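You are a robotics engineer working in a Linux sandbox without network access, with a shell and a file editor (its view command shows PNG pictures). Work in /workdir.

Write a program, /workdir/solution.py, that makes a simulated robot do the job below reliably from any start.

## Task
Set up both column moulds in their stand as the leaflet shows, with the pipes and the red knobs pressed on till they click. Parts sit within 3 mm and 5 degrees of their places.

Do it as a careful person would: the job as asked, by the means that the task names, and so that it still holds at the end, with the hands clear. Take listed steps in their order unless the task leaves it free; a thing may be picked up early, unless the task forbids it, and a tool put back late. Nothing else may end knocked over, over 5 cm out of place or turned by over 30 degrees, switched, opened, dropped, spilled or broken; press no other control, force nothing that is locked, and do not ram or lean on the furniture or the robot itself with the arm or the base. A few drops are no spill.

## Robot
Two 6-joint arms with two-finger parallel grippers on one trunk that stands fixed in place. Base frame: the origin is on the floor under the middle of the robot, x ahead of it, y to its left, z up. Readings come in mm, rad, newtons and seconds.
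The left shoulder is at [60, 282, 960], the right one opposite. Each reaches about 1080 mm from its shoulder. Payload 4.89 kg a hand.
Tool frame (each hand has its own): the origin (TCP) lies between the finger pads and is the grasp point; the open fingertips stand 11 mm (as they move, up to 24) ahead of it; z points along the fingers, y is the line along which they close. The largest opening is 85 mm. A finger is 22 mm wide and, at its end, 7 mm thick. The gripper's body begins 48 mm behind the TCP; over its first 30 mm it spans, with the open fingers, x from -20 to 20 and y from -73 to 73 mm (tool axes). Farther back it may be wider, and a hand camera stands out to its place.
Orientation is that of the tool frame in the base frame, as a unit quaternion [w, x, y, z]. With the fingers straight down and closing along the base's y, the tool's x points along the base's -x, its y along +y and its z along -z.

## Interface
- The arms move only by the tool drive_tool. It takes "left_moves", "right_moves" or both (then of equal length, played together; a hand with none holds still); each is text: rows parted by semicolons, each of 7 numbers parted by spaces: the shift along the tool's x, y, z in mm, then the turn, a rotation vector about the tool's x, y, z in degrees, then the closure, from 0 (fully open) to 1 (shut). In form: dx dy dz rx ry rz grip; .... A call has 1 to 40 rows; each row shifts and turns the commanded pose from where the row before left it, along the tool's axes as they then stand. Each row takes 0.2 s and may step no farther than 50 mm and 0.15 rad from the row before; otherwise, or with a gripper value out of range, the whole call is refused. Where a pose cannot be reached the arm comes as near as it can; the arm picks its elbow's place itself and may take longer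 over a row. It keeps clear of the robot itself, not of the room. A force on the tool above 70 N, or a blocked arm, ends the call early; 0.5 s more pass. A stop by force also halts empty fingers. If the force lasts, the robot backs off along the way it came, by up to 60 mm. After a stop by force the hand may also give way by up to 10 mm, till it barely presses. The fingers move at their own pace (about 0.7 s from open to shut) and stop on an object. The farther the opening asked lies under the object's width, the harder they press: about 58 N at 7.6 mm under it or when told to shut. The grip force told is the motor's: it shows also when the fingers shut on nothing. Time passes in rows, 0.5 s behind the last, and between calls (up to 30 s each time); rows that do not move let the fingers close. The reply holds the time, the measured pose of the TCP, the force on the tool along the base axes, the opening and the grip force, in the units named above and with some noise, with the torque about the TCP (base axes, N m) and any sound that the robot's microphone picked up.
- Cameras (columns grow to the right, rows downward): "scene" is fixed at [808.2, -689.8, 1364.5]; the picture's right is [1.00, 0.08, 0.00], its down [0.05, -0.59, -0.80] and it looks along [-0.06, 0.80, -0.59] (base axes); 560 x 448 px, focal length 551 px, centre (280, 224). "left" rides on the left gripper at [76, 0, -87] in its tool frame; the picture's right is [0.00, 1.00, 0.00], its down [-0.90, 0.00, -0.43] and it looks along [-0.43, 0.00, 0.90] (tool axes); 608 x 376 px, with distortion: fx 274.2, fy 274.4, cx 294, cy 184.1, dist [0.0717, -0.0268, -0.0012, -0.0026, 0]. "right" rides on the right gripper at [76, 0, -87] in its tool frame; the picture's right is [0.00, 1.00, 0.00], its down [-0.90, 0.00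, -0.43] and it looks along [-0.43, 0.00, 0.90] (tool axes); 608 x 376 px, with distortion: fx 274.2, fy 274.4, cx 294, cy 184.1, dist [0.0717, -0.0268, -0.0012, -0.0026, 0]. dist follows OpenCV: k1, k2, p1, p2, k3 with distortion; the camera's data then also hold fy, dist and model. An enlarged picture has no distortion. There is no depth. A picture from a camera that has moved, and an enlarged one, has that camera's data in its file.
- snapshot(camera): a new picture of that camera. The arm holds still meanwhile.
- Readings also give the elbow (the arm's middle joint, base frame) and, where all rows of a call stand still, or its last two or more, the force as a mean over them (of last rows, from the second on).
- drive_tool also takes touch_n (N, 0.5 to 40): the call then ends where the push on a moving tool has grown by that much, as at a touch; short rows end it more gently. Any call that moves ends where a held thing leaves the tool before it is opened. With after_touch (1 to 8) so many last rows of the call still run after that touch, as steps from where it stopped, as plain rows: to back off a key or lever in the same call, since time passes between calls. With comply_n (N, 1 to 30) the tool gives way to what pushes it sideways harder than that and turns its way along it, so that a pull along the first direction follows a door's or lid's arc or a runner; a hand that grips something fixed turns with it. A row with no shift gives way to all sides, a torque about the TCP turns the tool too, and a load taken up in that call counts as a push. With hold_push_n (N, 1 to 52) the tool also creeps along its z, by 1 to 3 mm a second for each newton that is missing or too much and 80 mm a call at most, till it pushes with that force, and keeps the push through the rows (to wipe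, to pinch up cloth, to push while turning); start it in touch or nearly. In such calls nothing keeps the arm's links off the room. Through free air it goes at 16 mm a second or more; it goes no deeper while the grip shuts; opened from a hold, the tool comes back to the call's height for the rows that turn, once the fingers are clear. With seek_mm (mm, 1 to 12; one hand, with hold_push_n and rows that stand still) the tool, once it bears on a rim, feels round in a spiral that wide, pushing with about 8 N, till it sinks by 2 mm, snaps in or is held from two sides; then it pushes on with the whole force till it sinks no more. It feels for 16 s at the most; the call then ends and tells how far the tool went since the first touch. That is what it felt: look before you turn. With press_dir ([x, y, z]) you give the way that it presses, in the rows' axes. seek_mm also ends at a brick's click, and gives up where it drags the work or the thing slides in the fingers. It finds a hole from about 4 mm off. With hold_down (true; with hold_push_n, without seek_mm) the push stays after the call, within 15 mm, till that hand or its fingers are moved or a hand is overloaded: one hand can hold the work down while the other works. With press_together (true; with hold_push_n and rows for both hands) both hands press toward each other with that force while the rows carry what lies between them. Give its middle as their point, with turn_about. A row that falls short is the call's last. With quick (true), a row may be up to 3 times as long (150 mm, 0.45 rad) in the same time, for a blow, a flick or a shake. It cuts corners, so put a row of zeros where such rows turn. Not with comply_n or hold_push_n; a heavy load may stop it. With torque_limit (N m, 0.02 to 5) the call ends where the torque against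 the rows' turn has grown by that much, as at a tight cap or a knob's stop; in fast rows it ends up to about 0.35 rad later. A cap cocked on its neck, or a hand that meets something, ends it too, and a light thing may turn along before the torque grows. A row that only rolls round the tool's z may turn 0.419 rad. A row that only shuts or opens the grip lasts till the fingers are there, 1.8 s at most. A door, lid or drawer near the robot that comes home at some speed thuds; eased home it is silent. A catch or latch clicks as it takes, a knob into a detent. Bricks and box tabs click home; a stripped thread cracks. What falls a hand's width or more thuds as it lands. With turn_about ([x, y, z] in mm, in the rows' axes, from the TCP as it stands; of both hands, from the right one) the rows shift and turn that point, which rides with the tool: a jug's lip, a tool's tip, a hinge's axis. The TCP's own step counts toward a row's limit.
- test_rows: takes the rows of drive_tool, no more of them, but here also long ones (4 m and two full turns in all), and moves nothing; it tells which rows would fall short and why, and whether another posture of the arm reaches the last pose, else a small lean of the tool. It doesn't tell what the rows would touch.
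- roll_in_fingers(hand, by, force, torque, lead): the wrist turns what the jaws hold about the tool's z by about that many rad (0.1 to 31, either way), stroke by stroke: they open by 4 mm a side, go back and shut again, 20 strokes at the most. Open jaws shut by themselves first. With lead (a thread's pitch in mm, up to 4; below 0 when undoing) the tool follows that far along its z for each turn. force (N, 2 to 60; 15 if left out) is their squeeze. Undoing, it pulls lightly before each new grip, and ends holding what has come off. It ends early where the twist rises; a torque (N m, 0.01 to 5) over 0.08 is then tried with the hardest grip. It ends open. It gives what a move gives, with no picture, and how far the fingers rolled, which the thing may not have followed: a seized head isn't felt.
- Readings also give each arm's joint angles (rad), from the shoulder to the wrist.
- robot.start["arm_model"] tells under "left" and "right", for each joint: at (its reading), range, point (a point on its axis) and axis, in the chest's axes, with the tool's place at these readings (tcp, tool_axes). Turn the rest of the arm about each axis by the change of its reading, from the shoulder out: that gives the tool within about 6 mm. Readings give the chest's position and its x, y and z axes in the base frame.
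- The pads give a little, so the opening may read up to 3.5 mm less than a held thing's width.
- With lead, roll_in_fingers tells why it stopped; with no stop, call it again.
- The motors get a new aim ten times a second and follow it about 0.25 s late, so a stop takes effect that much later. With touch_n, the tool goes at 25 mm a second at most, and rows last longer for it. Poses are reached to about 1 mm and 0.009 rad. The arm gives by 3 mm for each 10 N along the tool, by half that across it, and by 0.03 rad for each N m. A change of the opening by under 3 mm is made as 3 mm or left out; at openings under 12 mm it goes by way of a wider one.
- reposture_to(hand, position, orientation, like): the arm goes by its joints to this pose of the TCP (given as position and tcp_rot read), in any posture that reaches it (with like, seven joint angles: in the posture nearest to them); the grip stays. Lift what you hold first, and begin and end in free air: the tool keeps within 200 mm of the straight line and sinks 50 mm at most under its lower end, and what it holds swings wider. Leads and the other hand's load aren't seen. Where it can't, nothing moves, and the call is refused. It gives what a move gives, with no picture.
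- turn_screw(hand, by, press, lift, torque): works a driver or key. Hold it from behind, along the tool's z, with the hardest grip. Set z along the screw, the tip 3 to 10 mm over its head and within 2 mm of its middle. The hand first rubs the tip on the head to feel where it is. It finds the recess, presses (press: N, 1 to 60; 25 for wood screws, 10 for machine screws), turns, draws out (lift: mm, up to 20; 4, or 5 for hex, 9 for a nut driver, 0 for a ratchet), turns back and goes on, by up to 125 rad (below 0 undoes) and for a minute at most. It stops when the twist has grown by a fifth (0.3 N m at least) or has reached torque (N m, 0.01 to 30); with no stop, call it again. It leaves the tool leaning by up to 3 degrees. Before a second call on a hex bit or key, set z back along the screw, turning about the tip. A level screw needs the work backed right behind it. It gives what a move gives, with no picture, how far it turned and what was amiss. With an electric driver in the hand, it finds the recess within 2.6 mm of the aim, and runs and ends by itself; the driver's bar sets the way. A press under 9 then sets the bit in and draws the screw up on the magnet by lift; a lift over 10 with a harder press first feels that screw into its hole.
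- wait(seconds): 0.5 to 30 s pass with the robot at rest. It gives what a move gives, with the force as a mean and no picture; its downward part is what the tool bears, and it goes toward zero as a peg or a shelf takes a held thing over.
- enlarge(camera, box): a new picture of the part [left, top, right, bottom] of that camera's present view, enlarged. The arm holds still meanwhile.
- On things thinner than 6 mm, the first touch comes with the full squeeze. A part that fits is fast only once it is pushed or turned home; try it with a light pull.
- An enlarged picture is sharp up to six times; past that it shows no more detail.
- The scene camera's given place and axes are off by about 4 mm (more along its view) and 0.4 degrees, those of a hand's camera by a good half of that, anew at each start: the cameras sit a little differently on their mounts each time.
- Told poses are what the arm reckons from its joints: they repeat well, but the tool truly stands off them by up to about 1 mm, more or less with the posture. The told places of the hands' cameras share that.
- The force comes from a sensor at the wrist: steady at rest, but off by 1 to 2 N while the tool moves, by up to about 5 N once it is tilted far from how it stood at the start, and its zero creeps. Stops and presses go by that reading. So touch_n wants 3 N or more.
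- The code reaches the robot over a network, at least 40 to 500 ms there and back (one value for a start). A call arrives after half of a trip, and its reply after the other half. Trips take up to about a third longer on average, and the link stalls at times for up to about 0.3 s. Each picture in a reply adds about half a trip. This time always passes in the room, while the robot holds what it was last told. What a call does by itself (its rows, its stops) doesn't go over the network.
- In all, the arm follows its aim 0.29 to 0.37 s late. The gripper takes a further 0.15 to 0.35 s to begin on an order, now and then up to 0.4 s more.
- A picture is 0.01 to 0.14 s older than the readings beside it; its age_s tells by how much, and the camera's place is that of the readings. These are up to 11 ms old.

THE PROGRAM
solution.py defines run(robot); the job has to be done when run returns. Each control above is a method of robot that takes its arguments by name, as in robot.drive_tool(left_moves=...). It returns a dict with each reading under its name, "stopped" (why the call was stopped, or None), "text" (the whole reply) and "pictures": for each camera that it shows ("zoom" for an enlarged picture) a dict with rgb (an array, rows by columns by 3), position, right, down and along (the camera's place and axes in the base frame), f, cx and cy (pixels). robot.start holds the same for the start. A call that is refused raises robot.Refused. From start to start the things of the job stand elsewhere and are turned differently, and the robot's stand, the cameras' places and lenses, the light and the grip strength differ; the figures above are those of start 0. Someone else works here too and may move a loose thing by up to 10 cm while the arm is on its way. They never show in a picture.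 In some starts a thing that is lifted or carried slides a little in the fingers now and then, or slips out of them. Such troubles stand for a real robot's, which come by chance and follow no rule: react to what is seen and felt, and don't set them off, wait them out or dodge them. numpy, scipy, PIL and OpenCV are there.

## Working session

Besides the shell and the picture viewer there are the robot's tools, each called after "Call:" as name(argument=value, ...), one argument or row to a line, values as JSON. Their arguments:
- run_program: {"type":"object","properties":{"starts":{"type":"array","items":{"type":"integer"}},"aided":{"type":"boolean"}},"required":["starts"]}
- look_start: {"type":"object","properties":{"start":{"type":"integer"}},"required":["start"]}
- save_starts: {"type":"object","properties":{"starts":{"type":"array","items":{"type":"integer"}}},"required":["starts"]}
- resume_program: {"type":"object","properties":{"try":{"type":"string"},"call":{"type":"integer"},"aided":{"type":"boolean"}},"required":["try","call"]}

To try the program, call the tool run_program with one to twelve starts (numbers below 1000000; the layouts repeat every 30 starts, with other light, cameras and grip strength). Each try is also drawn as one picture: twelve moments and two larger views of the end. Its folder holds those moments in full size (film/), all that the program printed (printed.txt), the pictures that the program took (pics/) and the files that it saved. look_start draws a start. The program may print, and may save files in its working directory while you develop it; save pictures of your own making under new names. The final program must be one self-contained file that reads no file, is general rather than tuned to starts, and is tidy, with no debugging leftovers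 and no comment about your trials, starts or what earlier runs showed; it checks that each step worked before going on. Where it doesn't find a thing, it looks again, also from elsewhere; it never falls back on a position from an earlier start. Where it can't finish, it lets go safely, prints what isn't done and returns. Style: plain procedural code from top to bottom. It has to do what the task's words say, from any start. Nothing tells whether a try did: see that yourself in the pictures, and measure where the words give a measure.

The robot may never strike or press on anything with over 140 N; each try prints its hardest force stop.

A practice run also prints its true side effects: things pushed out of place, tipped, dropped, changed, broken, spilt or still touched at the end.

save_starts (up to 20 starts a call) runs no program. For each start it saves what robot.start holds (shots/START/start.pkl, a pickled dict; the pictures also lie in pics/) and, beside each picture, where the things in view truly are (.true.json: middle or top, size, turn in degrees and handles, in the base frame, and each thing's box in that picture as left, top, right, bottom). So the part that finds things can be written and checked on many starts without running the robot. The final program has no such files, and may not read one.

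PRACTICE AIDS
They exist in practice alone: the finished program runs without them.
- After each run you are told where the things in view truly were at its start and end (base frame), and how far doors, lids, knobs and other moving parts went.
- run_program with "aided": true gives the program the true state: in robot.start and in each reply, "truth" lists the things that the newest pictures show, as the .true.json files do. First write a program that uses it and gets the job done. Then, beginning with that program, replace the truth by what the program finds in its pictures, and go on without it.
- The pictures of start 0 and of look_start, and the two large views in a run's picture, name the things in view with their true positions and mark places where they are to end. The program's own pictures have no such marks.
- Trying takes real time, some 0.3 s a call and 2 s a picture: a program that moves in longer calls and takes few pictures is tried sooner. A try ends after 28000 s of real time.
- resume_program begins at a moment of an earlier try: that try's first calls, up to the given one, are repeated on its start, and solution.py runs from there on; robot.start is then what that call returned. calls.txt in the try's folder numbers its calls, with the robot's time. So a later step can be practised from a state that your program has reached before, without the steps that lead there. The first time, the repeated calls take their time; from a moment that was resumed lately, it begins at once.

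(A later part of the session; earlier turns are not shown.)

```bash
    changes = [(abs(more_yaw) / 30 + abs(more_tilt) / 12 + farther / 40, more_yaw, more_tilt, farther)
               for more_yaw in range(-150, 181, 30) for more_tilt in (0, 13, -13, 26, -26) for farther in (0, 50, 110, 200)]
    for _, more_yaw, more_tilt, farther in sorted(changes):
        rotation = fingers_down(ahead + yaw + more_yaw, tilt + more_tilt)
        middle = target - rotation @ ((distance + farther) * AIM + CAMERA_AT)
        poses = [(middle + aside * rotation[:, 1], rotation) for aside in asides]
        if not any(blocked(hand, pose, FULL_OPENING, cloud, 15.0) for pose in poses):
            yield poses


def grasps(kind, part):
    """Ways to grip a part across its axis, as (cost, hand, tool pose, name of the hold), the best first."""
    axis, found = part[1][:, 2], []
    ends = [(part[0], axis)] + [(to_base(part, LENGTH[kind] * UP), -axis)] * (kind == "pipe")
    for foot, axis in ends:
        frame = foot, spin(heading_of(axis)) @ turn([0, np.radians(angle(axis, UP)), 0])
        for slant in range(-140, 141, 5):
            for around in range(0, 360, 15):
                rotation = frame[1] @ state["turns"][around, slant]
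                lean, sideways = np.degrees(np.arccos(min(-rotation[2, 2], 1))), abs(rotation[2, 1])
                if lean > 56 or sideways > 0.45:
                    continue
                cost = (lean / 25) ** 2 + (slant / 25) ** 2 + 4 * sideways + 2 * max(-rotation[2, 0], 0)
                for rank, (height, reach) in enumerate(GRIPS[kind]):
                    pose = to_base(frame, height * UP) + (reach - tip_lead(WIDTH[kind])) * rotation[:, 2], rotation
                    for hand in HANDS:
                        outward = unit(level(foot - state["shoulder"][hand]))
                        effort = apart(foot, state["shoulder"][hand]) / 150 + 0.5 * rotation[:, 0] @ outward
                        found.append((cost + 1.5 * rank + effort, hand, pose, frame, (hand, slant, rank)))
    return sorted(found, key=lambda grasp: grasp[0])


def wide_enough(hand, kind, pose, cloud, gaps):
    """The widest opening, with one of these gaps at each pad, at which the hand is free in a pose; or None."""
    if not blocked(hand, pose, WIDTH[kind], cloud, 2.0):
        for gap in gaps:
            if not blocked(hand, pose, WIDTH[kind] + 2 * gap, cloud, 2.0):
                return WIDTH[kind] + 2 * gap
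    return None


def placing(hand, kind, held, goal, cloud, hover):
    """The tool's pose and opening for letting a held part go at a goal, turned about the vertical as suits."""
    options = []
    for yaw in range(0, 360, 15):
        part = moved(kind, goal, np.array([0, 0, 0, 0, 0, np.radians(yaw)]))
        pose = chained(part, inverse(held))
        if arm := posture(hand, pose):
            options.append((abs(arm[1]) / 90 + 3 * sideways_share(hand, pose), yaw, pose))
    for gaps in ([9.0], [6.0, 4.0]):
        for _, _, pose in sorted(options, key=lambda option: option[:2]):
            width = wide_enough(hand, kind, pose, cloud, gaps)
            if width and not blocked(hand, shifted(pose, hover * UP), width, cloud, 4.0):
                yield pose, width


def sideways_share(hand, pose):
    """Near 1 where the fingers point across the arm's plane, which is where the wrist locks."""
    return float(pose[1][:, 2] @ np.cross(UP, unit(level(pose[0] - state["shoulder"][hand])))) ** 2


def hover_height(kind):
    """How far over its seat a held part waits, so that the camera sees past it to where it goes."""
    return {"cup": 110.0, "pipe": 60.0, "rod": 160.0, "lid": 150.0, "knob": 62.0}[kind]


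def free_spots(kind):
    """Places on the bare mat where a part can be put down, the handiest first."""
    spots, cloud = state["mat"], obstacles()[::3]
    handy = 0.6 * level(state["stand"][0]) + [120, 0, 0]
    spots = spots[np.argsort(apart(spots, handy))][:400]
    return [spot for spot in spots if apart(cloud, spot).min() > RADIUS[kind] + 45][::6][:5]


def resting_goals(kind, part):
    """Poses in which a part can be put down to be gripped anew: upright, or lying if it is upside down."""
    rotations = [np.eye(3)] + [turn([0, side * np.pi / 2, 0]) for side in (1, -1) if part[1][2, 2] < -0.3 and kind != "pipe"]
    goals = [(level(spot) - level(rotation[:, 2]) * LENGTH[kind] / 2, rotation) for rotation in rotations for spot in free_spots(kind)]
    return [at_height(goal, state["table"] - lowest(kind, goal)) for goal in goals]


def put_plans(hand, kind, held, goals, hover, cloud):
    """Ways to put a held part at one of some goals with the tool level from side to side and not too slanted."""
    steepest = 0.2 if goals[0][0][2] > state["table"] + 100 else 0.55
    for goal in goals:
        for roll in range(0, 360, 15):
            rolled = goal[0], goal[1] @ spin(roll)
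            rotation = rolled[1] @ held[1].T
            if abs(rotation[2, 1]) < 0.12 and -rotation[2, 2] > steepest:
                yield from placing(hand, kind, held, rolled, cloud, hover)
                if goal[1][2, 2] > 0.9:
                    break


def plans(kind, part, goals, hover, slack):
    """Ways to take a part and bring it to one of some goals, the best first."""
    cloud, puts, own = obstacles(part, slack), {}, part_cloud(kind)
    for cost, hand, pose, frame, hold in grasps(kind, part):
        held = relative(pose, frame)
        if puts.get(hold, True) is None or not (width := wide_enough(hand, kind, pose, cloud, (9.0, 6.0, 4.0))):
            continue
        if any(blocked(hand, shifted(pose, -back * pose[1][:, 2]), width, cloud, 2.0) for back in (15, 30, APPROACH)):
            continue
        if hold not in puts:
            palm, points = gripper_boxes(WIDTH[kind])[8:], to_base(held, own)[:, None]
            fouls = ((points > palm[:, 0] - 5) & (points < palm[:, 1] + 5)).all(2).any()
            puts[hold] = None if fouls else next(put_plans(hand, kind, held, goals, hover, cloud), None)
        if puts[hold]:
            yield {"cost": cost, "hand": hand, "kind": kind, "part": part, "grasp": pose, "width": width, "held": held,
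                   "put": puts[hold][0], "release": puts[hold][1], "hover": hover}
E
sed -i 's/^SURE = /APPROACH = 45.0\nSURE = /' src/a_head.py
cat > src/e_job.py <<'E'


# ---------------------------------------------------------------- going and looking

def travel(hand, goal, held=None, but=None):
    path = route(hand, state["aim"][hand], goal, opening(hand), obstacles(but), held)
    return path is not None and reaches(hand, path) and drive(hand, path) is None


def parking(hand):
    return np.array([420.0, SIDE[hand] * 520, PARK_HEIGHT]), fingers_down()


def park(hand):
    if np.linalg.norm(tool(hand)[0] - parking(hand)[0]) > 30 and not travel(hand, parking(hand)):
        rise(hand, PARK_HEIGHT)
        drive(hand, [parking(hand)])


def hands_for(point):
    return sorted(HANDS, key=lambda hand: apart(point, state["shoulder"][hand]))


def views_of(hands, target, distance, asides, radii, yaw=0.0, tilt=0.0):
    """Enlarged views of a target, so many mm wide round it, from places side by side."""
    for hand in hands:
        for poses, _ in zip(viewpoints(hand, target, distance, asides, yaw, tilt), range(6)):
            park(OTHER[hand])
            set_opening(hand, FULL_OPENING)
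            views = []
            for pose in sorted(poses, key=lambda pose: apart(pose[0], tool(hand)[0])):
                if not travel(hand, pose):
                    break
                views += [look(hand, target, radius) for radius in radii]
            else:
                return views
    return []


def remember(kind, found, views):
    """Put newly seen parts on the map, in place of those that are no longer where they were."""
    old = [pose for pose in state["loose"][kind] if not any(overlapping(kind, pose, new) for new in found)]
    old.sort(key=lambda pose: sum(in_sight(view, middle_of(kind, pose)[None])[0] for view in views))
    state["loose"][kind] = (found + old)[:2 - sum(other == kind for other, _ in state["fitted"])]


def cells(views, kind, height, middle, half, cell, clearance):
    """The points of a level plane that look like a kind of surface for so many mm all round."""
    like, eyes, corner = ground_map(views, kind, height, middle, half, cell)
    inner = cv2.distanceTransform(((like > 0.5) & (eyes > 0.5)).astype(np.uint8), cv2.DIST_L2, 3) * cell > clearance
    rows, columns = np.nonzero(inner)
    return corner + cell * np.stack([columns, rows, 0 * rows], 1)


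def overview(middle):
    """High views of the table round a point, from both hands."""
    views = []
    for hand in HANDS:
        own = []
        for ahead, aside in ((-80, 270), (180, 270), (180, 70), (-80, 70)):
            target = middle + [ahead, SIDE[hand] * aside, 0]
            if views_of([hand], target, 540, [0], []) is not None and apart(tool(hand)[0], target) < 450:
                own += [look(hand, target + side * 200 * tool(hand)[1][:, 1], 205) for side in (1, -1)]
        if own and hand not in state["judged"]:
            state["cast"][hand] = colour_cast(own)
            state["judged"].add(hand)
        views += own
    return views


def get_bearings():
    """Find the stand, the leaflet and the parts, and learn how the cameras sit."""
    scene = state["robot"].start["pictures"]["scene"]
    middle = scene["position"] + np.asarray(scene["along"]) * (NOMINAL_TABLE - scene["position"][2]) / scene["along"][2]
    views = []
    for shift in ([0, 0, 0], [200, 0, 0], [0, 250, 0], [0, -250, 0]):
        views += overview(np.clip(middle + shift, [360, -250, 0], [750, 250, 2000]))
        state["stand"] = find_stand(views, middle, 600)
        if state["stand"] is not None:
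            break
    else:
        return False
    state["leaflet"] = find_leaflet(views)
    for kind in ORDER:
        remember(kind, find_parts(kind, views, state["stand"][0], 640), views)
    for hand in HANDS[::-1]:
        own = [view for view in views if view["hand"] == hand]
        own += views_of([hand], state["stand"][0], 330, [-110, 110], [105])
        for yaw, tilt in ((-70, -5), (0, 25), (70, -5)):
            own += views_of([hand], state["stand"][0], 200, [0], [90], yaw, tilt)
        calibrate(hand, own)
    state["mat"] = cells(views, "mat", state["table"], state["stand"][0], 400, 10, 45)
    return True


def survey(kind, target):
    """Look closely round a point, bring the map up to date, and return the parts of a kind seen there."""
    close = {"rod": 110, "pipe": 85}.get(kind, RADIUS[kind] + 25)
    views = views_of(hands_for(target), target, 340, [-90, 90], [135, close])
    wanted = []
    if views:
        for other in ORDER[ORDER.index(kind):]:
            found = find_parts(other, views, target, 220)
            remember(other, found, views)
            wanted += [pose for pose in found if other == kind and any(pose is known for known in state["loose"][kind])]
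        state["boards"] = cells(views, "wood", state["table"] + BOARD, target, 110, 4, 0) - 1.0 * UP
    return wanted


def examine(kind, part):
    """A part's pose as close views show it now, or None if it is not near where the map has it."""
    for _ in range(3):
        target = middle_of(kind, part)
        found = survey(kind, target)
        if not found:
            return None
        part = min(found, key=lambda pose: apart(middle_of(kind, pose), target))
        if apart(middle_of(kind, part), target) < 20:
            break
    return part


def search_table(kind):
    """Look all over the table, outward from where such a part was last known, till one turns up."""
    last = middle_of(kind, state["loose"][kind][0]) if state["loose"][kind] else state["stand"][0]
    spots = [np.array([x, y, state["table"]]) for x in range(280, 1000, 200) for y in range(-520, 700, 240)]
    for spot in sorted(spots, key=lambda spot: apart(spot, last))[:16]:
        views = views_of(hands_for(spot), spot, 440, [-100, 100], [170])
        if views and (found := find_parts(kind, views, spot, 280)):
            remember(kind, found, views)
            return True
    return False


def track_stand(views, covers):
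    """Bring the stand's pose up to date; False if it is not near where it was."""
    pose, support = fit("stand", state["stand"], views, freedom([3, 3, 0.3], [0, 0, 1.5]), 5, covers)
    if support > 0.4:
        state["stand"] = pose
    return support > 0.4


def refind_stand(hands):
    for distance in (440, 560):
        views = views_of(hands, state["stand"][0], distance, [-90, 90], [0.4 * distance])
        pose = find_stand(views, state["stand"][0], 220) if views else None
        if pose is not None:
            flipped = pose[1][:, 0] @ state["stand"][1][:, 0] < 0
            state["stand"] = at_height((pose[0], pose[1] @ spin(180 * flipped)), state["stand"][0][2])
            return True
    return False


def track_part(kind, column, views, covers, play):
    spread = freedom([play, play, 0.3], [0.5, 0.5, 0.1])
    pose, support = fit(kind, fitted(kind, column), views, spread, 3, fitted_parts((kind, column)) + covers)
    if support > 0.4:
        state["fitted"][kind, column] = relative(state["stand"], pose)


def is_seated(hand, kind, column):
    """Look whether a part sits in its place in a mould, and note it on the map either way."""
    state["fitted"][kind, column] = relative(state["stand"], seat(kind, column))
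    for yaw in (0, 60, -60):
        top = seat(kind, column)[0] + (LENGTH[kind] - 10) * UP
        views = views_of([hand, OTHER[hand]], top, 270, [-90, 90], [140, 55], yaw)
        if not views or not track_stand(views[::2], fitted_parts()):
            refind_stand([hand, OTHER[hand]])
            continue
        pose, support = fit(kind, seat(kind, column), views[1::2], freedom([2, 2, 3], [3, 3, 0.1]), 6, fitted_parts((kind, column)))
        off = middle_of(kind, pose) - middle_of(kind, seat(kind, column))
        if support > 0.4 and np.hypot(*off[:2]) < 3.5 and abs(off[2]) < 2.5 and angle(pose[1][:, 2], UP) < 4:
            state["fitted"][kind, column] = relative(state["stand"], pose)
            if kind == "lid":
                track_part("rod", column, views[1::2], [], 2.0)
            return True
    del state["fitted"][kind, column]
    return False


# ---------------------------------------------------------------- handling

def choose(kind, part, goals, hover, slack):
    """The best plan for a part that the arm can really follow."""
    for plan, _ in zip(plans(kind, part, goals, hover, slack), range(12)):
        hand, grasp, cloud = plan["hand"], plan["grasp"], obstacles(part, slack)
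        before = shifted(grasp, -APPROACH * grasp[1][:, 2])
        there = route(hand, state["aim"][hand], before, plan["width"], obstacles())
        onward = route(hand, grasp, shifted(plan["put"], hover * UP), WIDTH[kind], cloud, (kind, plan["held"]))
        park(OTHER[hand])
        if there and onward and reaches(hand, there + [grasp] + onward + [plan["put"]]):
            return plan
    return None


def holding(hand, kind):
    return WIDTH[kind] - min(4.5, WIDTH[kind] / 2) < opening(hand) < WIDTH[kind] + 3


def back_off(hand, width):
    """Open the fingers and lift them clear of what they held."""
    set_opening(hand, width)
    rise(hand, tool(hand)[0][2] + 70)


def pick(plan):
    hand, kind, part, grasp = plan["hand"], plan["kind"], plan["part"], plan["grasp"]
    if not travel(hand, shifted(grasp, -APPROACH * grasp[1][:, 2])):
        return False
    view = look(hand, middle_of(kind, part), RADIUS[kind] + LENGTH[kind] / 3 + 20)
    seen = fit(kind, part, [view], freedom([3, 3, 0.4], [0.3, 0.3, 0.3]), 6)[0]
    shift = level(seen[0] - part[0])
    if merit(kind, seen, [view]) < SURE[kind] - 0.1 or np.linalg.norm(shift) > 7:
        return False
    set_opening(hand, plan["width"])
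    grasp = shifted(grasp, shift)
    drive(hand, [shifted(grasp, -back * grasp[1][:, 2]) for back in (APPROACH - 5, 0)], step=4, touch_n=6)
    if np.linalg.norm(tool(hand)[0] - grasp[0]) < 3.5:
        set_opening(hand, WIDTH[kind] - 9)
        if holding(hand, kind):
            plan["held"] = relative(tool(hand), chained(grasp, plan["held"]))
            plan["held"][0][1] -= to_base(plan["held"], GRIPS[kind][0][0] * UP)[1]
            state["loose"][kind] = [pose for pose in state["loose"][kind] if pose is not part]
            return True
    back_off(hand, plan["width"])
    return False


def lose(plan):
    """Note that the part is no longer in the hand, but somewhere below it."""
    hand, kind = plan["hand"], plan["kind"]
    below = chained(tool(hand), plan["held"])
    state["loose"][kind].insert(0, attitudes(kind, middle_of(kind, below), None)[0])
    back_off(hand, plan["release"])


def carry(plan):
    """Bring the held part to hover over where it is to be put."""
    hand, kind = plan["hand"], plan["kind"]
    goal = shifted(plan["put"], plan["hover"] * UP)
    for _ in range(2):
        arrived = travel(hand, goal, (kind, plan["held"]))
        if arrived or not holding(hand, kind):
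            break
    return arrived and holding(hand, kind)


def measure_held(plan, views):
    """See how the part lies in the fingers now."""
    hand, kind = plan["hand"], plan["kind"]
    pose, now = chained(tool(hand), plan["held"]), tool(hand)
    spread = freedom([3, 1.2, 4], [0.7, 4, 0.7], now[1])
    for reach, width in ((5, 1), (12, 2.5)):
        seen = fit(kind, pose, views, spread * width, reach)[0]
        if merit(kind, seen, views) > SURE[kind]:
            plan["held"] = relative(now, seen)
            return True
    return False


def upright_at(plan, foot):
    """The tool's pose in which the held part stands upright with its foot at a point."""
    rotation = tool(plan["hand"])[1]
    rotation = swing(rotation @ plan["held"][1][:, 2], UP) @ rotation
    return foot - rotation @ plan["held"][0], rotation


def way_in(kind, column):
    """The points that a part's foot passes, from just over the opening down to a little under its seat."""
    under = {"pipe": "cup", "rod": "pipe", "lid": "pipe", "knob": "rod"}.get(kind)
    centre = to_base(fitted(under, column), LENGTH[under] * UP) if under else hole(column)
    bottom = level(centre) + seat(kind, column)[0][2] * UP
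    points = [bottom + (ENTRY[kind] + 5) * UP, bottom - 3 * UP]
    if kind == "lid":
        tip = to_base(fitted("rod", column), LENGTH["rod"] * UP)
        points = [tip + 5 * UP, tip - 14 * UP] + points
    return points


def insert(plan, column):
    """Lower the hovering part into its mould, after a look at both. True once it is in and let go."""
    hand, kind = plan["hand"], plan["kind"]
    for nudge in ((0, 0), (0, 0), (1.2, 0), (-1.2, 0), (0, 1.2), (0, -1.2)):
        if not carry(plan):
            return False
        part, mouth = chained(tool(hand), plan["held"]), way_in(kind, column)[0]
        wide = look(hand, state["stand"][0], 120)
        close = look(hand, mouth, RADIUS[kind] + 18)
        own = look(hand, to_base(part, min(LENGTH[kind] / 2, 40) * UP), RADIUS[kind] + min(LENGTH[kind] / 4, 20) + 8)
        measure_held(plan, [own])
        covers = [(kind, chained(tool(hand), plan["held"]))]
        if not track_stand([wide, close], covers + fitted_parts()):
            return False
        for under in {"pipe": ["cup"], "rod": ["pipe"], "lid": ["pipe", "rod"], "knob": ["rod"]}.get(kind, []):
            track_part(under, column, [close], covers, 0.8)
        aside = level(tool(hand)[1][:, 1])
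        path = [upright_at(plan, foot + nudge[0] * np.cross(aside, UP) + nudge[1] * aside) for foot in way_in(kind, column)]
        drive(hand, [at_height(path[0], tool(hand)[0][2]), shifted(path[0], 10 * UP)], step=20)
        settle(hand, path[0])
        if holding(hand, kind):
            drive(hand, path[1:], step=2.5, touch_n=4)
        if not holding(hand, kind):
            return False
        if tool(hand)[0][2] - path[-1][0][2] - 3 < {"pipe": 12, "rod": 12, "knob": 6}.get(kind, 3):
            back_off(hand, plan["release"])
            return True
        rise(hand, plan["put"][0][2] + plan["hover"])
    return False


def put_down(plan):
    """Set the hovering part down on the mat."""
    hand, kind = plan["hand"], plan["kind"]
    drive(hand, [shifted(plan["put"], -8 * UP)], step=2.5, touch_n=4)
    state["loose"][kind].insert(0, chained(tool(hand), plan["held"]))
    back_off(hand, plan["release"])


def give_up(plan):
    """Get a part that could not be placed out of the hand: onto free mat, or else straight down."""
    hand, kind = plan["hand"], plan["kind"]
    if not holding(hand, kind):
        return lose(plan)
    goals = resting_goals(kind, chained(tool(hand), plan["held"]))
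    puts = put_plans(hand, kind, plan["held"], goals, 30.0, obstacles()) if goals else []
    for (plan["put"], plan["release"]), _ in zip(puts, range(6)):
        plan["hover"] = 30.0
        if carry(plan):
            return put_down(plan)
        if not holding(hand, kind):
            return lose(plan)
    plan["put"] = shifted(tool(hand), (state["table"] - lowest(kind, chained(tool(hand), plan["held"]))) * UP)
    return put_down(plan)


def press(hand, kind, column, forces):
    """Push a part home with the fingertips on its top, harder each time, till a click is heard."""
    width, heard = {"cup": 49.0, "pipe": 41.0, "lid": 42.0, "knob": 3.0}[kind], state["clicks"]
    top = level(way_in(kind, column)[-1]) + (seat(kind, column)[0][2] + LENGTH[kind] + tip_lead(width)) * UP
    cloud = obstacles()
    state["fitted"][kind, column] = relative(state["stand"], seat(kind, column))
    for hand in (hand, OTHER[hand]):
        poses = [(top, fingers_down(yaw)) for yaw in range(0, 360, 15)]
        poses = [pose for pose in poses if not any(blocked(hand, shifted(pose, up * UP), width, cloud, 2.0) for up in (2, 30))]
        for pose in sorted(poses, key=lambda pose: angle(pose[1][:, 0], tool(hand)[1][:, 0]))[:4]:
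            park(OTHER[hand])
            if travel(hand, shifted(pose, 30 * UP)):
                set_opening(hand, width)
                settle(hand, shifted(pose, 16 * UP))
                touched = drive(hand, [shifted(pose, -7 * UP)], step=1.5, touch_n=5)
                for force in forces:
                    if touched and state["clicks"] == heard:
                        stand_still(hand, 10, hold_push_n=force)
                state["aim"][hand] = tool(hand)[0], pose[1]
                rise(hand, top[2] + 50)
                del state["fitted"][kind, column]
                return
    del state["fitted"][kind, column]


def next_plan(kind, column):
    """Look at a loose part of a kind and plan its way: into the mould if a grip allows it, else onto the mat."""
    for part in sorted(state["loose"][kind], key=lambda part: ease(kind, part, column)):
        part = examine(kind, part)
        if part is None:
            continue
        for slack in (0.0, 5.0):
            if plan := choose(kind, part, [seat(kind, column)], hover_height(kind), slack):
                return plan, True
            if (goals := resting_goals(kind, part)) and (plan := choose(kind, part, goals, 30.0, slack)):
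                return plan, False
    return None, False


def ease(kind, part, column):
    return next(plans(kind, part, [seat(kind, column)], hover_height(kind), 0.0), {"cost": 99.0})["cost"]


def fit_part(kind, column):
    """Put a part of a kind in its place in a mould. True once it is seen there, and has clicked if it should."""
    for _ in range(12):
        plan, direct = next_plan(kind, column)
        if plan is None:
            if not search_table(kind):
                return False
            continue
        if not pick(plan):
            continue
        hand, heard = plan["hand"], state["clicks"]
        if not direct and carry(plan):
            put_down(plan)
            continue
        if not direct or not insert(plan, column):
            give_up(plan)
            if direct:
                refind_stand(hands_for(state["stand"][0]))
            continue
        for again in (False, True):
            if kind in ("pipe", "knob") and state["clicks"] == heard:
                press(hand, kind, column, (20, 35, 50))
            elif again and kind != "rod":
                press(hand, kind, column, (12,))
            if is_seated(hand, kind, column):
                if kind not in ("pipe", "knob") or state["clicks"] > heard:
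                    return True
                del state["fitted"][kind, column]
        state["loose"][kind].insert(0, seat(kind, column))
    return False


def run(robot):
    state.update(robot=robot, reading=robot.start, clicks=0, table=NOMINAL_TABLE, stand=None, leaflet=None, fitted={},
                 loose={kind: [] for kind in ORDER}, boards=np.zeros((0, 3)), judged=set())
    state["turns"] = {(around, slant): fingers_down(around, slant) for around in range(0, 360, 15) for slant in range(-140, 141, 5)}
    for key in ("aim", "asked", "cast", "mount", "shoulder"):
        state[key] = {}
    for hand in HANDS:
        state["aim"][hand], state["asked"][hand] = tool(hand), FULL_OPENING
        state["cast"][hand], state["mount"][hand] = 0.0, np.zeros(6)
        state["shoulder"][hand] = np.add(robot.start["chest position"], robot.start["arm_model"][hand]["point"][0])
        rise(hand, PARK_HEIGHT)
    for hand in HANDS:
        park(hand)

    steps = []
    if get_bearings():
        far_first = sorted((0, 1), key=lambda column: -hole(column)[0])
        steps = [(kind, column) for kind in ORDER for column in far_first]
        while steps and fit_part(*steps[0]):
            steps.pop(0)
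        if steps:
            print("Not done:", ", ".join(f"{kind} of mould {column + 1}" for kind, column in steps))
        else:
            print("Both moulds are set up.")
    else:
        print("Not done: the stand was not found, so no part is fitted.")
    for hand in HANDS:
        park(hand)
E
cat > src/z_dbg.py <<'E'


# ---------------------------------------------------------------- debugging (practice only)
import pickle, time, traceback, copy
LOG = {"views": [], "fits": []}
_depth = [0]


def _fmt(v):
    if isinstance(v, tuple) and len(v) == 2 and isinstance(v[1], np.ndarray) and v[1].shape == (3, 3):
        return f"<{v[0].round(1).tolist()} z{v[1][:, 2].round(2).tolist()}>".replace(", ", ",")
    if isinstance(v, np.ndarray):
        return str(v.round(1).tolist()).replace(", ", ",") if v.size < 7 else "arr"
    if isinstance(v, dict):
        if "grasp" in v:
            h = v["held"]
            return f"plan({v['hand']} {v['kind']} c{v['cost']:.1f} w{v['width']} g{_fmt(v['grasp'])} held{_fmt(h)} put{_fmt(v['put'])})"
        return f"v{v['id']}" if "id" in v else "dict"
    if isinstance(v, (list, tuple)):
        return "[" + ",".join(_fmt(x) for x in v[:6]) + "]"
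    if isinstance(v, (float, np.floating)):
        return f"{v:.2f}"
    return str(v)[:70]


def _trace(name, args=True):
    f = globals()[name]

    def g(*a, **k):
        t0 = time.process_time()
        _depth[0] += 1
        try:
            r = f(*a, **k)
        finally:
            _depth[0] -= 1
        shown = ",".join(_fmt(x) for x in a) if args is True else ",".join(_fmt(a[i]) for i in args)
        print(f"{state['reading']['time']:.0f} " + " " * _depth[0] + f"{name}({shown}) -> {_fmt(r)} [{time.process_time() - t0:.0f}s]")
        return r
    globals()[name] = g


_look, _fit, _drive, _note, _run, _reaches, _merit, _route = look, fit, drive, note, run, reaches, merit, route
_quiet = [0]


def look(hand, point, radius):
    v = _look(hand, point, radius)
    v["id"] = len(LOG["views"])
    LOG["views"].append({k: (x.astype(np.uint8) if k == "rgb" else x) for k, x in v.items()})
    return v


def _snap():
    return copy.deepcopy({k: state[k] for k in ("mount", "cast", "leaflet", "table", "stand", "fitted", "loose", "shoulder")})


def fit(kind, pose, views, spread, reach, covers=()):
    r = _fit(kind, pose, views, spread, reach, covers)
    who = traceback.extract_stack(limit=2)[0].name
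    if who not in ("best_attitude", "calibrate", "find_stand"):
        LOG["fits"].append(dict(who=who, kind=kind, pose=pose, views=[v["id"] for v in views], spread=spread, reach=reach, covers=covers, out=r, state=_snap()))
        m = _merit(kind, r[0], views, covers) if kind in ORDER else 0
        print(f"      #{len(LOG['fits']) - 1} {who} {kind} {_fmt(views)} at {_fmt(r[0][0])} d{_fmt(middle_of(kind, r[0]) - middle_of(kind, pose))} a{angle(r[0][1][:, 2], pose[1][:, 2]):.1f} sup {r[1]:.2f} merit {m:.2f}")
    return r


def drive(hand, path, step=42.0, **options):
    r = _drive(hand, path, step, **options)
    if r or options:
        print(f"      drive {hand} {options} at {_fmt(tool(hand)[0])} off {_fmt(tool(hand)[0] - path[-1][0])} F{state['reading'][hand + '_force']} op {opening(hand)} {str(r)[:60]}")
    return r


def reaches(hand, path):
    r = _reaches(hand, path)
    if not r:
        print("      NOREACH", _fmt(path[-1]), state["robot"].test_rows(**{hand + "_moves": ";".join(rows_for(hand, path, 1000.0, 1.0, 0)[:40])})["text"][:170])
    return r


def route(hand, start, goal, width, cloud, held=None):
    r = _route(hand, start, goal, width, cloud, held)
    if r is None:
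        print("      NOROUTE", hand, _fmt(start), _fmt(goal))
    return r


def note(reply):
    for line in reply["text"].split("\n"):
        if line.startswith("heard"):
            print("      ", reply["time"], line)
    return _note(reply)


_find_parts = find_parts


def find_parts(kind, views, middle, half):
    r = _find_parts(kind, views, middle, half)
    LOG.setdefault("finds", []).append(dict(kind=kind, views=[v["id"] for v in views], middle=middle, half=half, out=r, state=_snap()))
    return r


for _n, _a in dict(find_stand=[], find_leaflet=[], calibrate=[0], get_bearings=[], survey=True, search_table=True, refind_stand=[], is_seated=True,
                   choose=[0, 3, 4], pick=[], lose=[], carry=[], measure_held=[0], insert=[], put_down=[], give_up=[], press=True, fit_part=True).items():
    _trace(_n, _a)


def run(robot):
    try:
        _run(robot)
    finally:
        LOG["state"] = _snap()
        pickle.dump(LOG, open("log.pkl", "wb"))
        open("trace.txt", "w").write("\n".join(_lines))
        _print(f"cpu {time.process_time():.0f}s", _lines[-1][:200], "|", " ".join(sorted({l.split("(")[0].split()[-1] + "!" for l in _lines if "-> False" in l or "lose(" in l})))


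_lines, _print = [], print


def print(*a):
    _lines.append(" ".join(str(x) for x in a))
E
cat > build.sh <<'E'
#!/bin/bash
cd /workdir
cat src/a_head.py src/b_motion.py src/c_vision.py src/d_plan.py src/e_job.py > solution.py
[ "$1" = dbg ] && cat src/z_dbg.py >> solution.py
python3 -m py_compile solution.py && python3 -m pyflakes solution.py 2>/dev/null | grep -v redefinition
wc -l solution.py
E
chmod +x build.sh; ./build.sh dbg
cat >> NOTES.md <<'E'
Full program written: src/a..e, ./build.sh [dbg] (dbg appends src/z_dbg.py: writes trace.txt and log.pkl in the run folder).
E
cat > t8.py <<'E'
# offline planner test on truth layouts
from off import *
import pickle,json,glob
def setup(s):
    reset(); T={}
    for f in glob.glob(f'/workdir/shots/{s}/pics/*.true.json'):
        for t in json.load(open(f))['things']:
            if 'yaw' in t: T[(t['name'],tuple(t['centre']))]=t
    state.update(stand=None,fitted={},loose={k:[] for k in ORDER},boards=np.zeros((0,3)),shoulder={h:np.array([60,SIDE[h]*420,960.]) for h in HANDS})
    state["turns"] = {(a, b): fingers_down(a, b) for a in range(0, 360, 15) for b in range(-140, 141, 5)}
    B=[]
    for t in T.values():
        k=t['name'].split()[-1]; c=np.array(t['centre'],float)
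        if k in ORDER:
            R=swing(UP,true_axis(t)); state['loose'][k].append((c+.5*UP-R[:,2]*LENGTH[k]/2,R))
        if k=='stand': state['stand']=(c+10*UP,spin(t['yaw']))
        if k=='leaflet': R=spin(t['yaw']+90); state['leaflet']=(level(c)-96*R[:,0]+740*UP,R)
        if k=='board':
            x,y=t['size'][0]/2,t['size'][1]/2; B.append(to_base((level(c)+748*UP,spin(t['yaw'])),globals()['sheet_']([-x,-y,0],[2*x,0,0],[0,2*y,0],5)))
    state['boards']=np.vstack(B)
    state['mat']=np.array([[x,y,740.] for x in range(280,900,10) for y in range(-300,400,10)])
if __name__=='__main__':
  for s in map(int,sys.argv[1:]):
    setup(s); out=[]; t0=time.time()
    for kind in ORDER:
        for column in sorted((0,1),key=lambda c:-hole(c)[0]):
            if not state['loose'][kind]: continue
            part=min(state['loose'][kind],key=lambda p:ease(kind,p,column)); plan=None; how=''
            for slack in (0,5):
                plan=next(plans(kind,part,[seat(kind,column)],hover_height(kind),slack),None)
                if plan: break
                plan=next(plans(kind,part,resting_goals(kind,part),30.,slack),None)
                if plan: how='MAT';break
            if plan:
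                g=plan['grasp']; r=route(plan['hand'],g,shifted(plan['put'],plan['hover']*UP),WIDTH[kind],obstacles(part),(kind,plan['held']))
                out.append(f"{kind[0]}{plan['hand'][0].upper()}{how}{'S' if slack else ''} {angle(g[1][:,2],-UP):.0f}/{angle(plan['put'][1][:,2],-UP):.0f} w{plan['width']-WIDTH[kind]:.0f} r{len(r) if r else 'NONE'}")
            else: out.append(kind+' NONE')
            state['loose'][kind]=[p for p in state['loose'][kind] if p is not part]; state['fitted'][kind,column]=relative(state['stand'],seat(kind,column))
    print(s,' | '.join(out),f'{time.time()-t0:.0f}s',flush=True)
E
sed -i 's/^from dataset import load/from dataset import load\nsheet_=sheet/; s/^def sheet(ims/def tiles(ims/' off.py; sed -i 's/\bsheet(ims/tiles(ims/' t2.py t4.py t5.py t7.py
(python3 t8.py 0 1 2 3 4 5 6 7 8 9 > tmp/o1 2>&1 &  python3 t8.py 10 11 12 13 14 15 16 17 18 19 > tmp/o2 2>&1; wait); cat tmp/o1 tmp/o2
```

```text
1566 solution.py
sol:915: RuntimeWarning: invalid value encountered in arccos
0 cL 0/0 w18 r4 | cL 0/0 w18 r3 | pL 44/45 w18 r3 | pL 45/45 w18 r3 | rR 20/20 w18 r3 | rR 25/25 w18 rNONE | lR 0/0 w18 r1 | lR 10/10 w18 r3 | kR 0/0 w18 r4 | kR 10/10 w18 r3 5s
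1 cL 0/0 w18 r3 | cL 0/0 w18 r4 | pL 45/45 w18 r3 | pL 40/50 w18 r3 | rR 0/0 w18 r3 | rR 0/0 w18 r4 | lR 0/0 w18 r3 | lR 0/0 w18 r1 | kR 0/0 w18 r4 | kR 0/0 w18 r1 3s
2 cL 0/0 w18 r3 | cL 0/0 w18 r3 | pL 45/45 w18 r3 | pL 45/45 w18 r3 | rR 0/0 w18 r3 | rR 0/0 w18 r4 | lR 0/0 w18 r1 | lR 0/0 w18 r1 | kR 0/0 w18 r4 | kRMAT 40/50 w18 r3 5s
3 cL 0/0 w18 r3 | cL 0/0 w18 r3 | pL 45/45 w18 r3 | pR 40/50 w18 r3 | rR 0/0 w18 r3 | rR 0/0 w18 r4 | lR 0/0 w18 r1 | lR 9/10 w18 r3 | kR 0/0 w18 r4 | kR 0/0 w18 r1 6s
4 cL 10/10 w18 r3 | cL 10/10 w18 r3 | pL 45/45 w18 r3 | pL 45/45 w18 r3 | rR 0/0 w18 r3 | rR 0/0 w18 r4 | lR 0/0 w18 r4 | lL 18/0 w18 r3 | kR 10/10 w18 r4 | kR 0/0 w18 r1 13s
5 cL 5/5 w18 r3 | cL 5/5 w18 r4 | pL 45/45 w18 r3 | pL 40/50 w18 r3 | rR 0/0 w18 r3 | rR 0/0 w18 r4 | lR 0/0 w18 r4 | lR 0/0 w18 r1 | kR 10/10 w18 r4 | kR 0/0 w18 r1 4s
6 cL 5/5 w18 r3 | cL 5/5 w18 r3 | pL 45/45 w12 r3 | pL 45/45 w18 r4 | rR 0/0 w18 r3 | rR 0/0 w18 r4 | lR 0/0 w18 r1 | lR 0/0 w18 r1 | kR 0/0 w18 r4 | kR 0/0 w18 r1 3s
7 cL 10/10 w18 r4 | cL 10/10 w18 r3 | pL 40/50 w18 r3 | pL 42/50 w18 r3 | rR 0/0 w18 r4 | rR 0/0 w18 r4 | lR 0/0 w18 r4 | lR 0/0 w18 r1 | kR 0/0 w18 r4 | kR 0/0 w18 r1 3s
8 cL 5/5 w18 r3 | cL 0/0 w18 r3 | pL 35/55 w18 r3 | pL 40/50 w18 r3 | rR 0/0 w18 r3 | rR 0/0 w18 r4 | lR 0/0 w18 r4 | lR 0/0 w18 r1 | kR 10/10 w18 r4 | kR 0/0 w18 r1 12s
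9 cL 0/0 w18 r3 | cL 11/10 w18 r3 | pL 40/50 w18 r3 | pL 45/45 w18 r3 | rR 0/0 w18 r3 | rR 0/0 w18 r4 | lR 0/0 w18 r4 | lR 10/10 w18 r3 | kR 5/5 w18 r4 | kR 0/0 w18 r1 6s
sol:915: RuntimeWarning: invalid value encountered in arccos
10 cL 5/5 w18 r4 | cL 10/10 w18 r3 | pL 47/45 w18 r4 | pL 47/50 w18 r4 | rR 0/0 w18 r4 | rR 0/0 w18 r4 | lR 0/0 w18 r4 | lR 0/0 w18 r1 | kR 5/5 w8 r3 | kR 5/5 w18 r4 6s
11 cL 5/5 w8 r3 | cL 25/10 w18 r3 | pL 40/50 w18 r3 | pL 45/45 w12 r3 | rR 0/0 w18 r3 | rR 0/0 w18 r4 | lR 5/5 w18 r1 | lR 0/0 w18 r1 | kR 5/5 w18 r4 | kRMAT 40/50 w18 r3 6s
12 cL 10/10 w18 r3 | cL 15/15 w18 r3 | pL 45/45 w18 r4 | pL 45/45 w18 r3 | rR 0/0 w18 r3 | rR 0/0 w18 r4 | lR 0/0 w18 r1 | lR 0/0 w18 r1 | kR 5/5 w18 r4 | kR 0/0 w18 r3 5s
13 cL 8/10 w18 r3 | cL 0/0 w18 r3 | pL 35/55 w18 r4 | pL 38/55 w18 r3 | rR 0/0 w18 r3 | rR 5/5 w18 rNONE | lR 0/0 w18 r1 | lR 0/0 w18 r4 | kR 0/0 w18 r4 | kR 0/0 w18 r1 4s
14 cL 5/5 w18 r4 | cL 5/5 w18 r4 | pL 45/45 w18 r3 | pL 40/50 w18 r4 | rR 0/0 w18 r3 | rR 0/0 w18 r4 | lR 0/0 w18 r1 | lR 0/0 w18 r1 | kR 5/5 w18 r4 | kR 10/10 w18 r1 3s
15 cL 5/5 w18 r4 | cL 5/5 w18 r4 | pL 45/45 w18 r4 | pL 45/45 w18 r3 | rR 0/0 w18 r4 | rR 0/0 w18 r3 | lR 0/0 w18 r3 | lR 0/0 w18 r1 | kR 10/10 w18 r4 | kR 0/0 w18 r4 4s
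16 cL 10/10 w18 r4 | cL 15/15 w18 r3 | pL 45/45 w18 r4 | pL 40/50 w18 r3 | rR 0/0 w18 r3 | rR 0/0 w18 r4 | lR 0/0 w18 r1 | lR 20/5 w18 r3 | kR 5/5 w18 r4 | kR 0/0 w18 r1 5s
17 cL 10/10 w18 r4 | cL 5/10 w18 r3 | pL 45/45 w18 r4 | pL 45/45 w18 r3 | rR 0/0 w18 r3 | rR 0/0 w18 r3 | lR 0/0 w18 r1 | lR 0/0 w18 r4 | kR 5/5 w18 r1 | kR 55/70 w18 r4 6s
18 cL 5/5 w18 r3 | cL 10/10 w18 r3 | pL 26/55 w18 r4 | pR 35/55 w18 r3 | rR 0/0 w18 r3 | rR 0/0 w18 r4 | lR 0/0 w18 r4 | lR 0/0 w18 r1 | kR 5/5 w18 r4 | kR 10/10 w18 r1 6s
19 cL 5/5 w18 r3 | cL 0/0 w18 r4 | pL 0/0 w18 r3 | pL 45/45 w18 r3 | rR 0/0 w18 r3 | rR 0/0 w18 r4 | lR 13/10 w18 r3 | lR 13/10 w18 r3 | kR 10/10 w18 r4 3s
```

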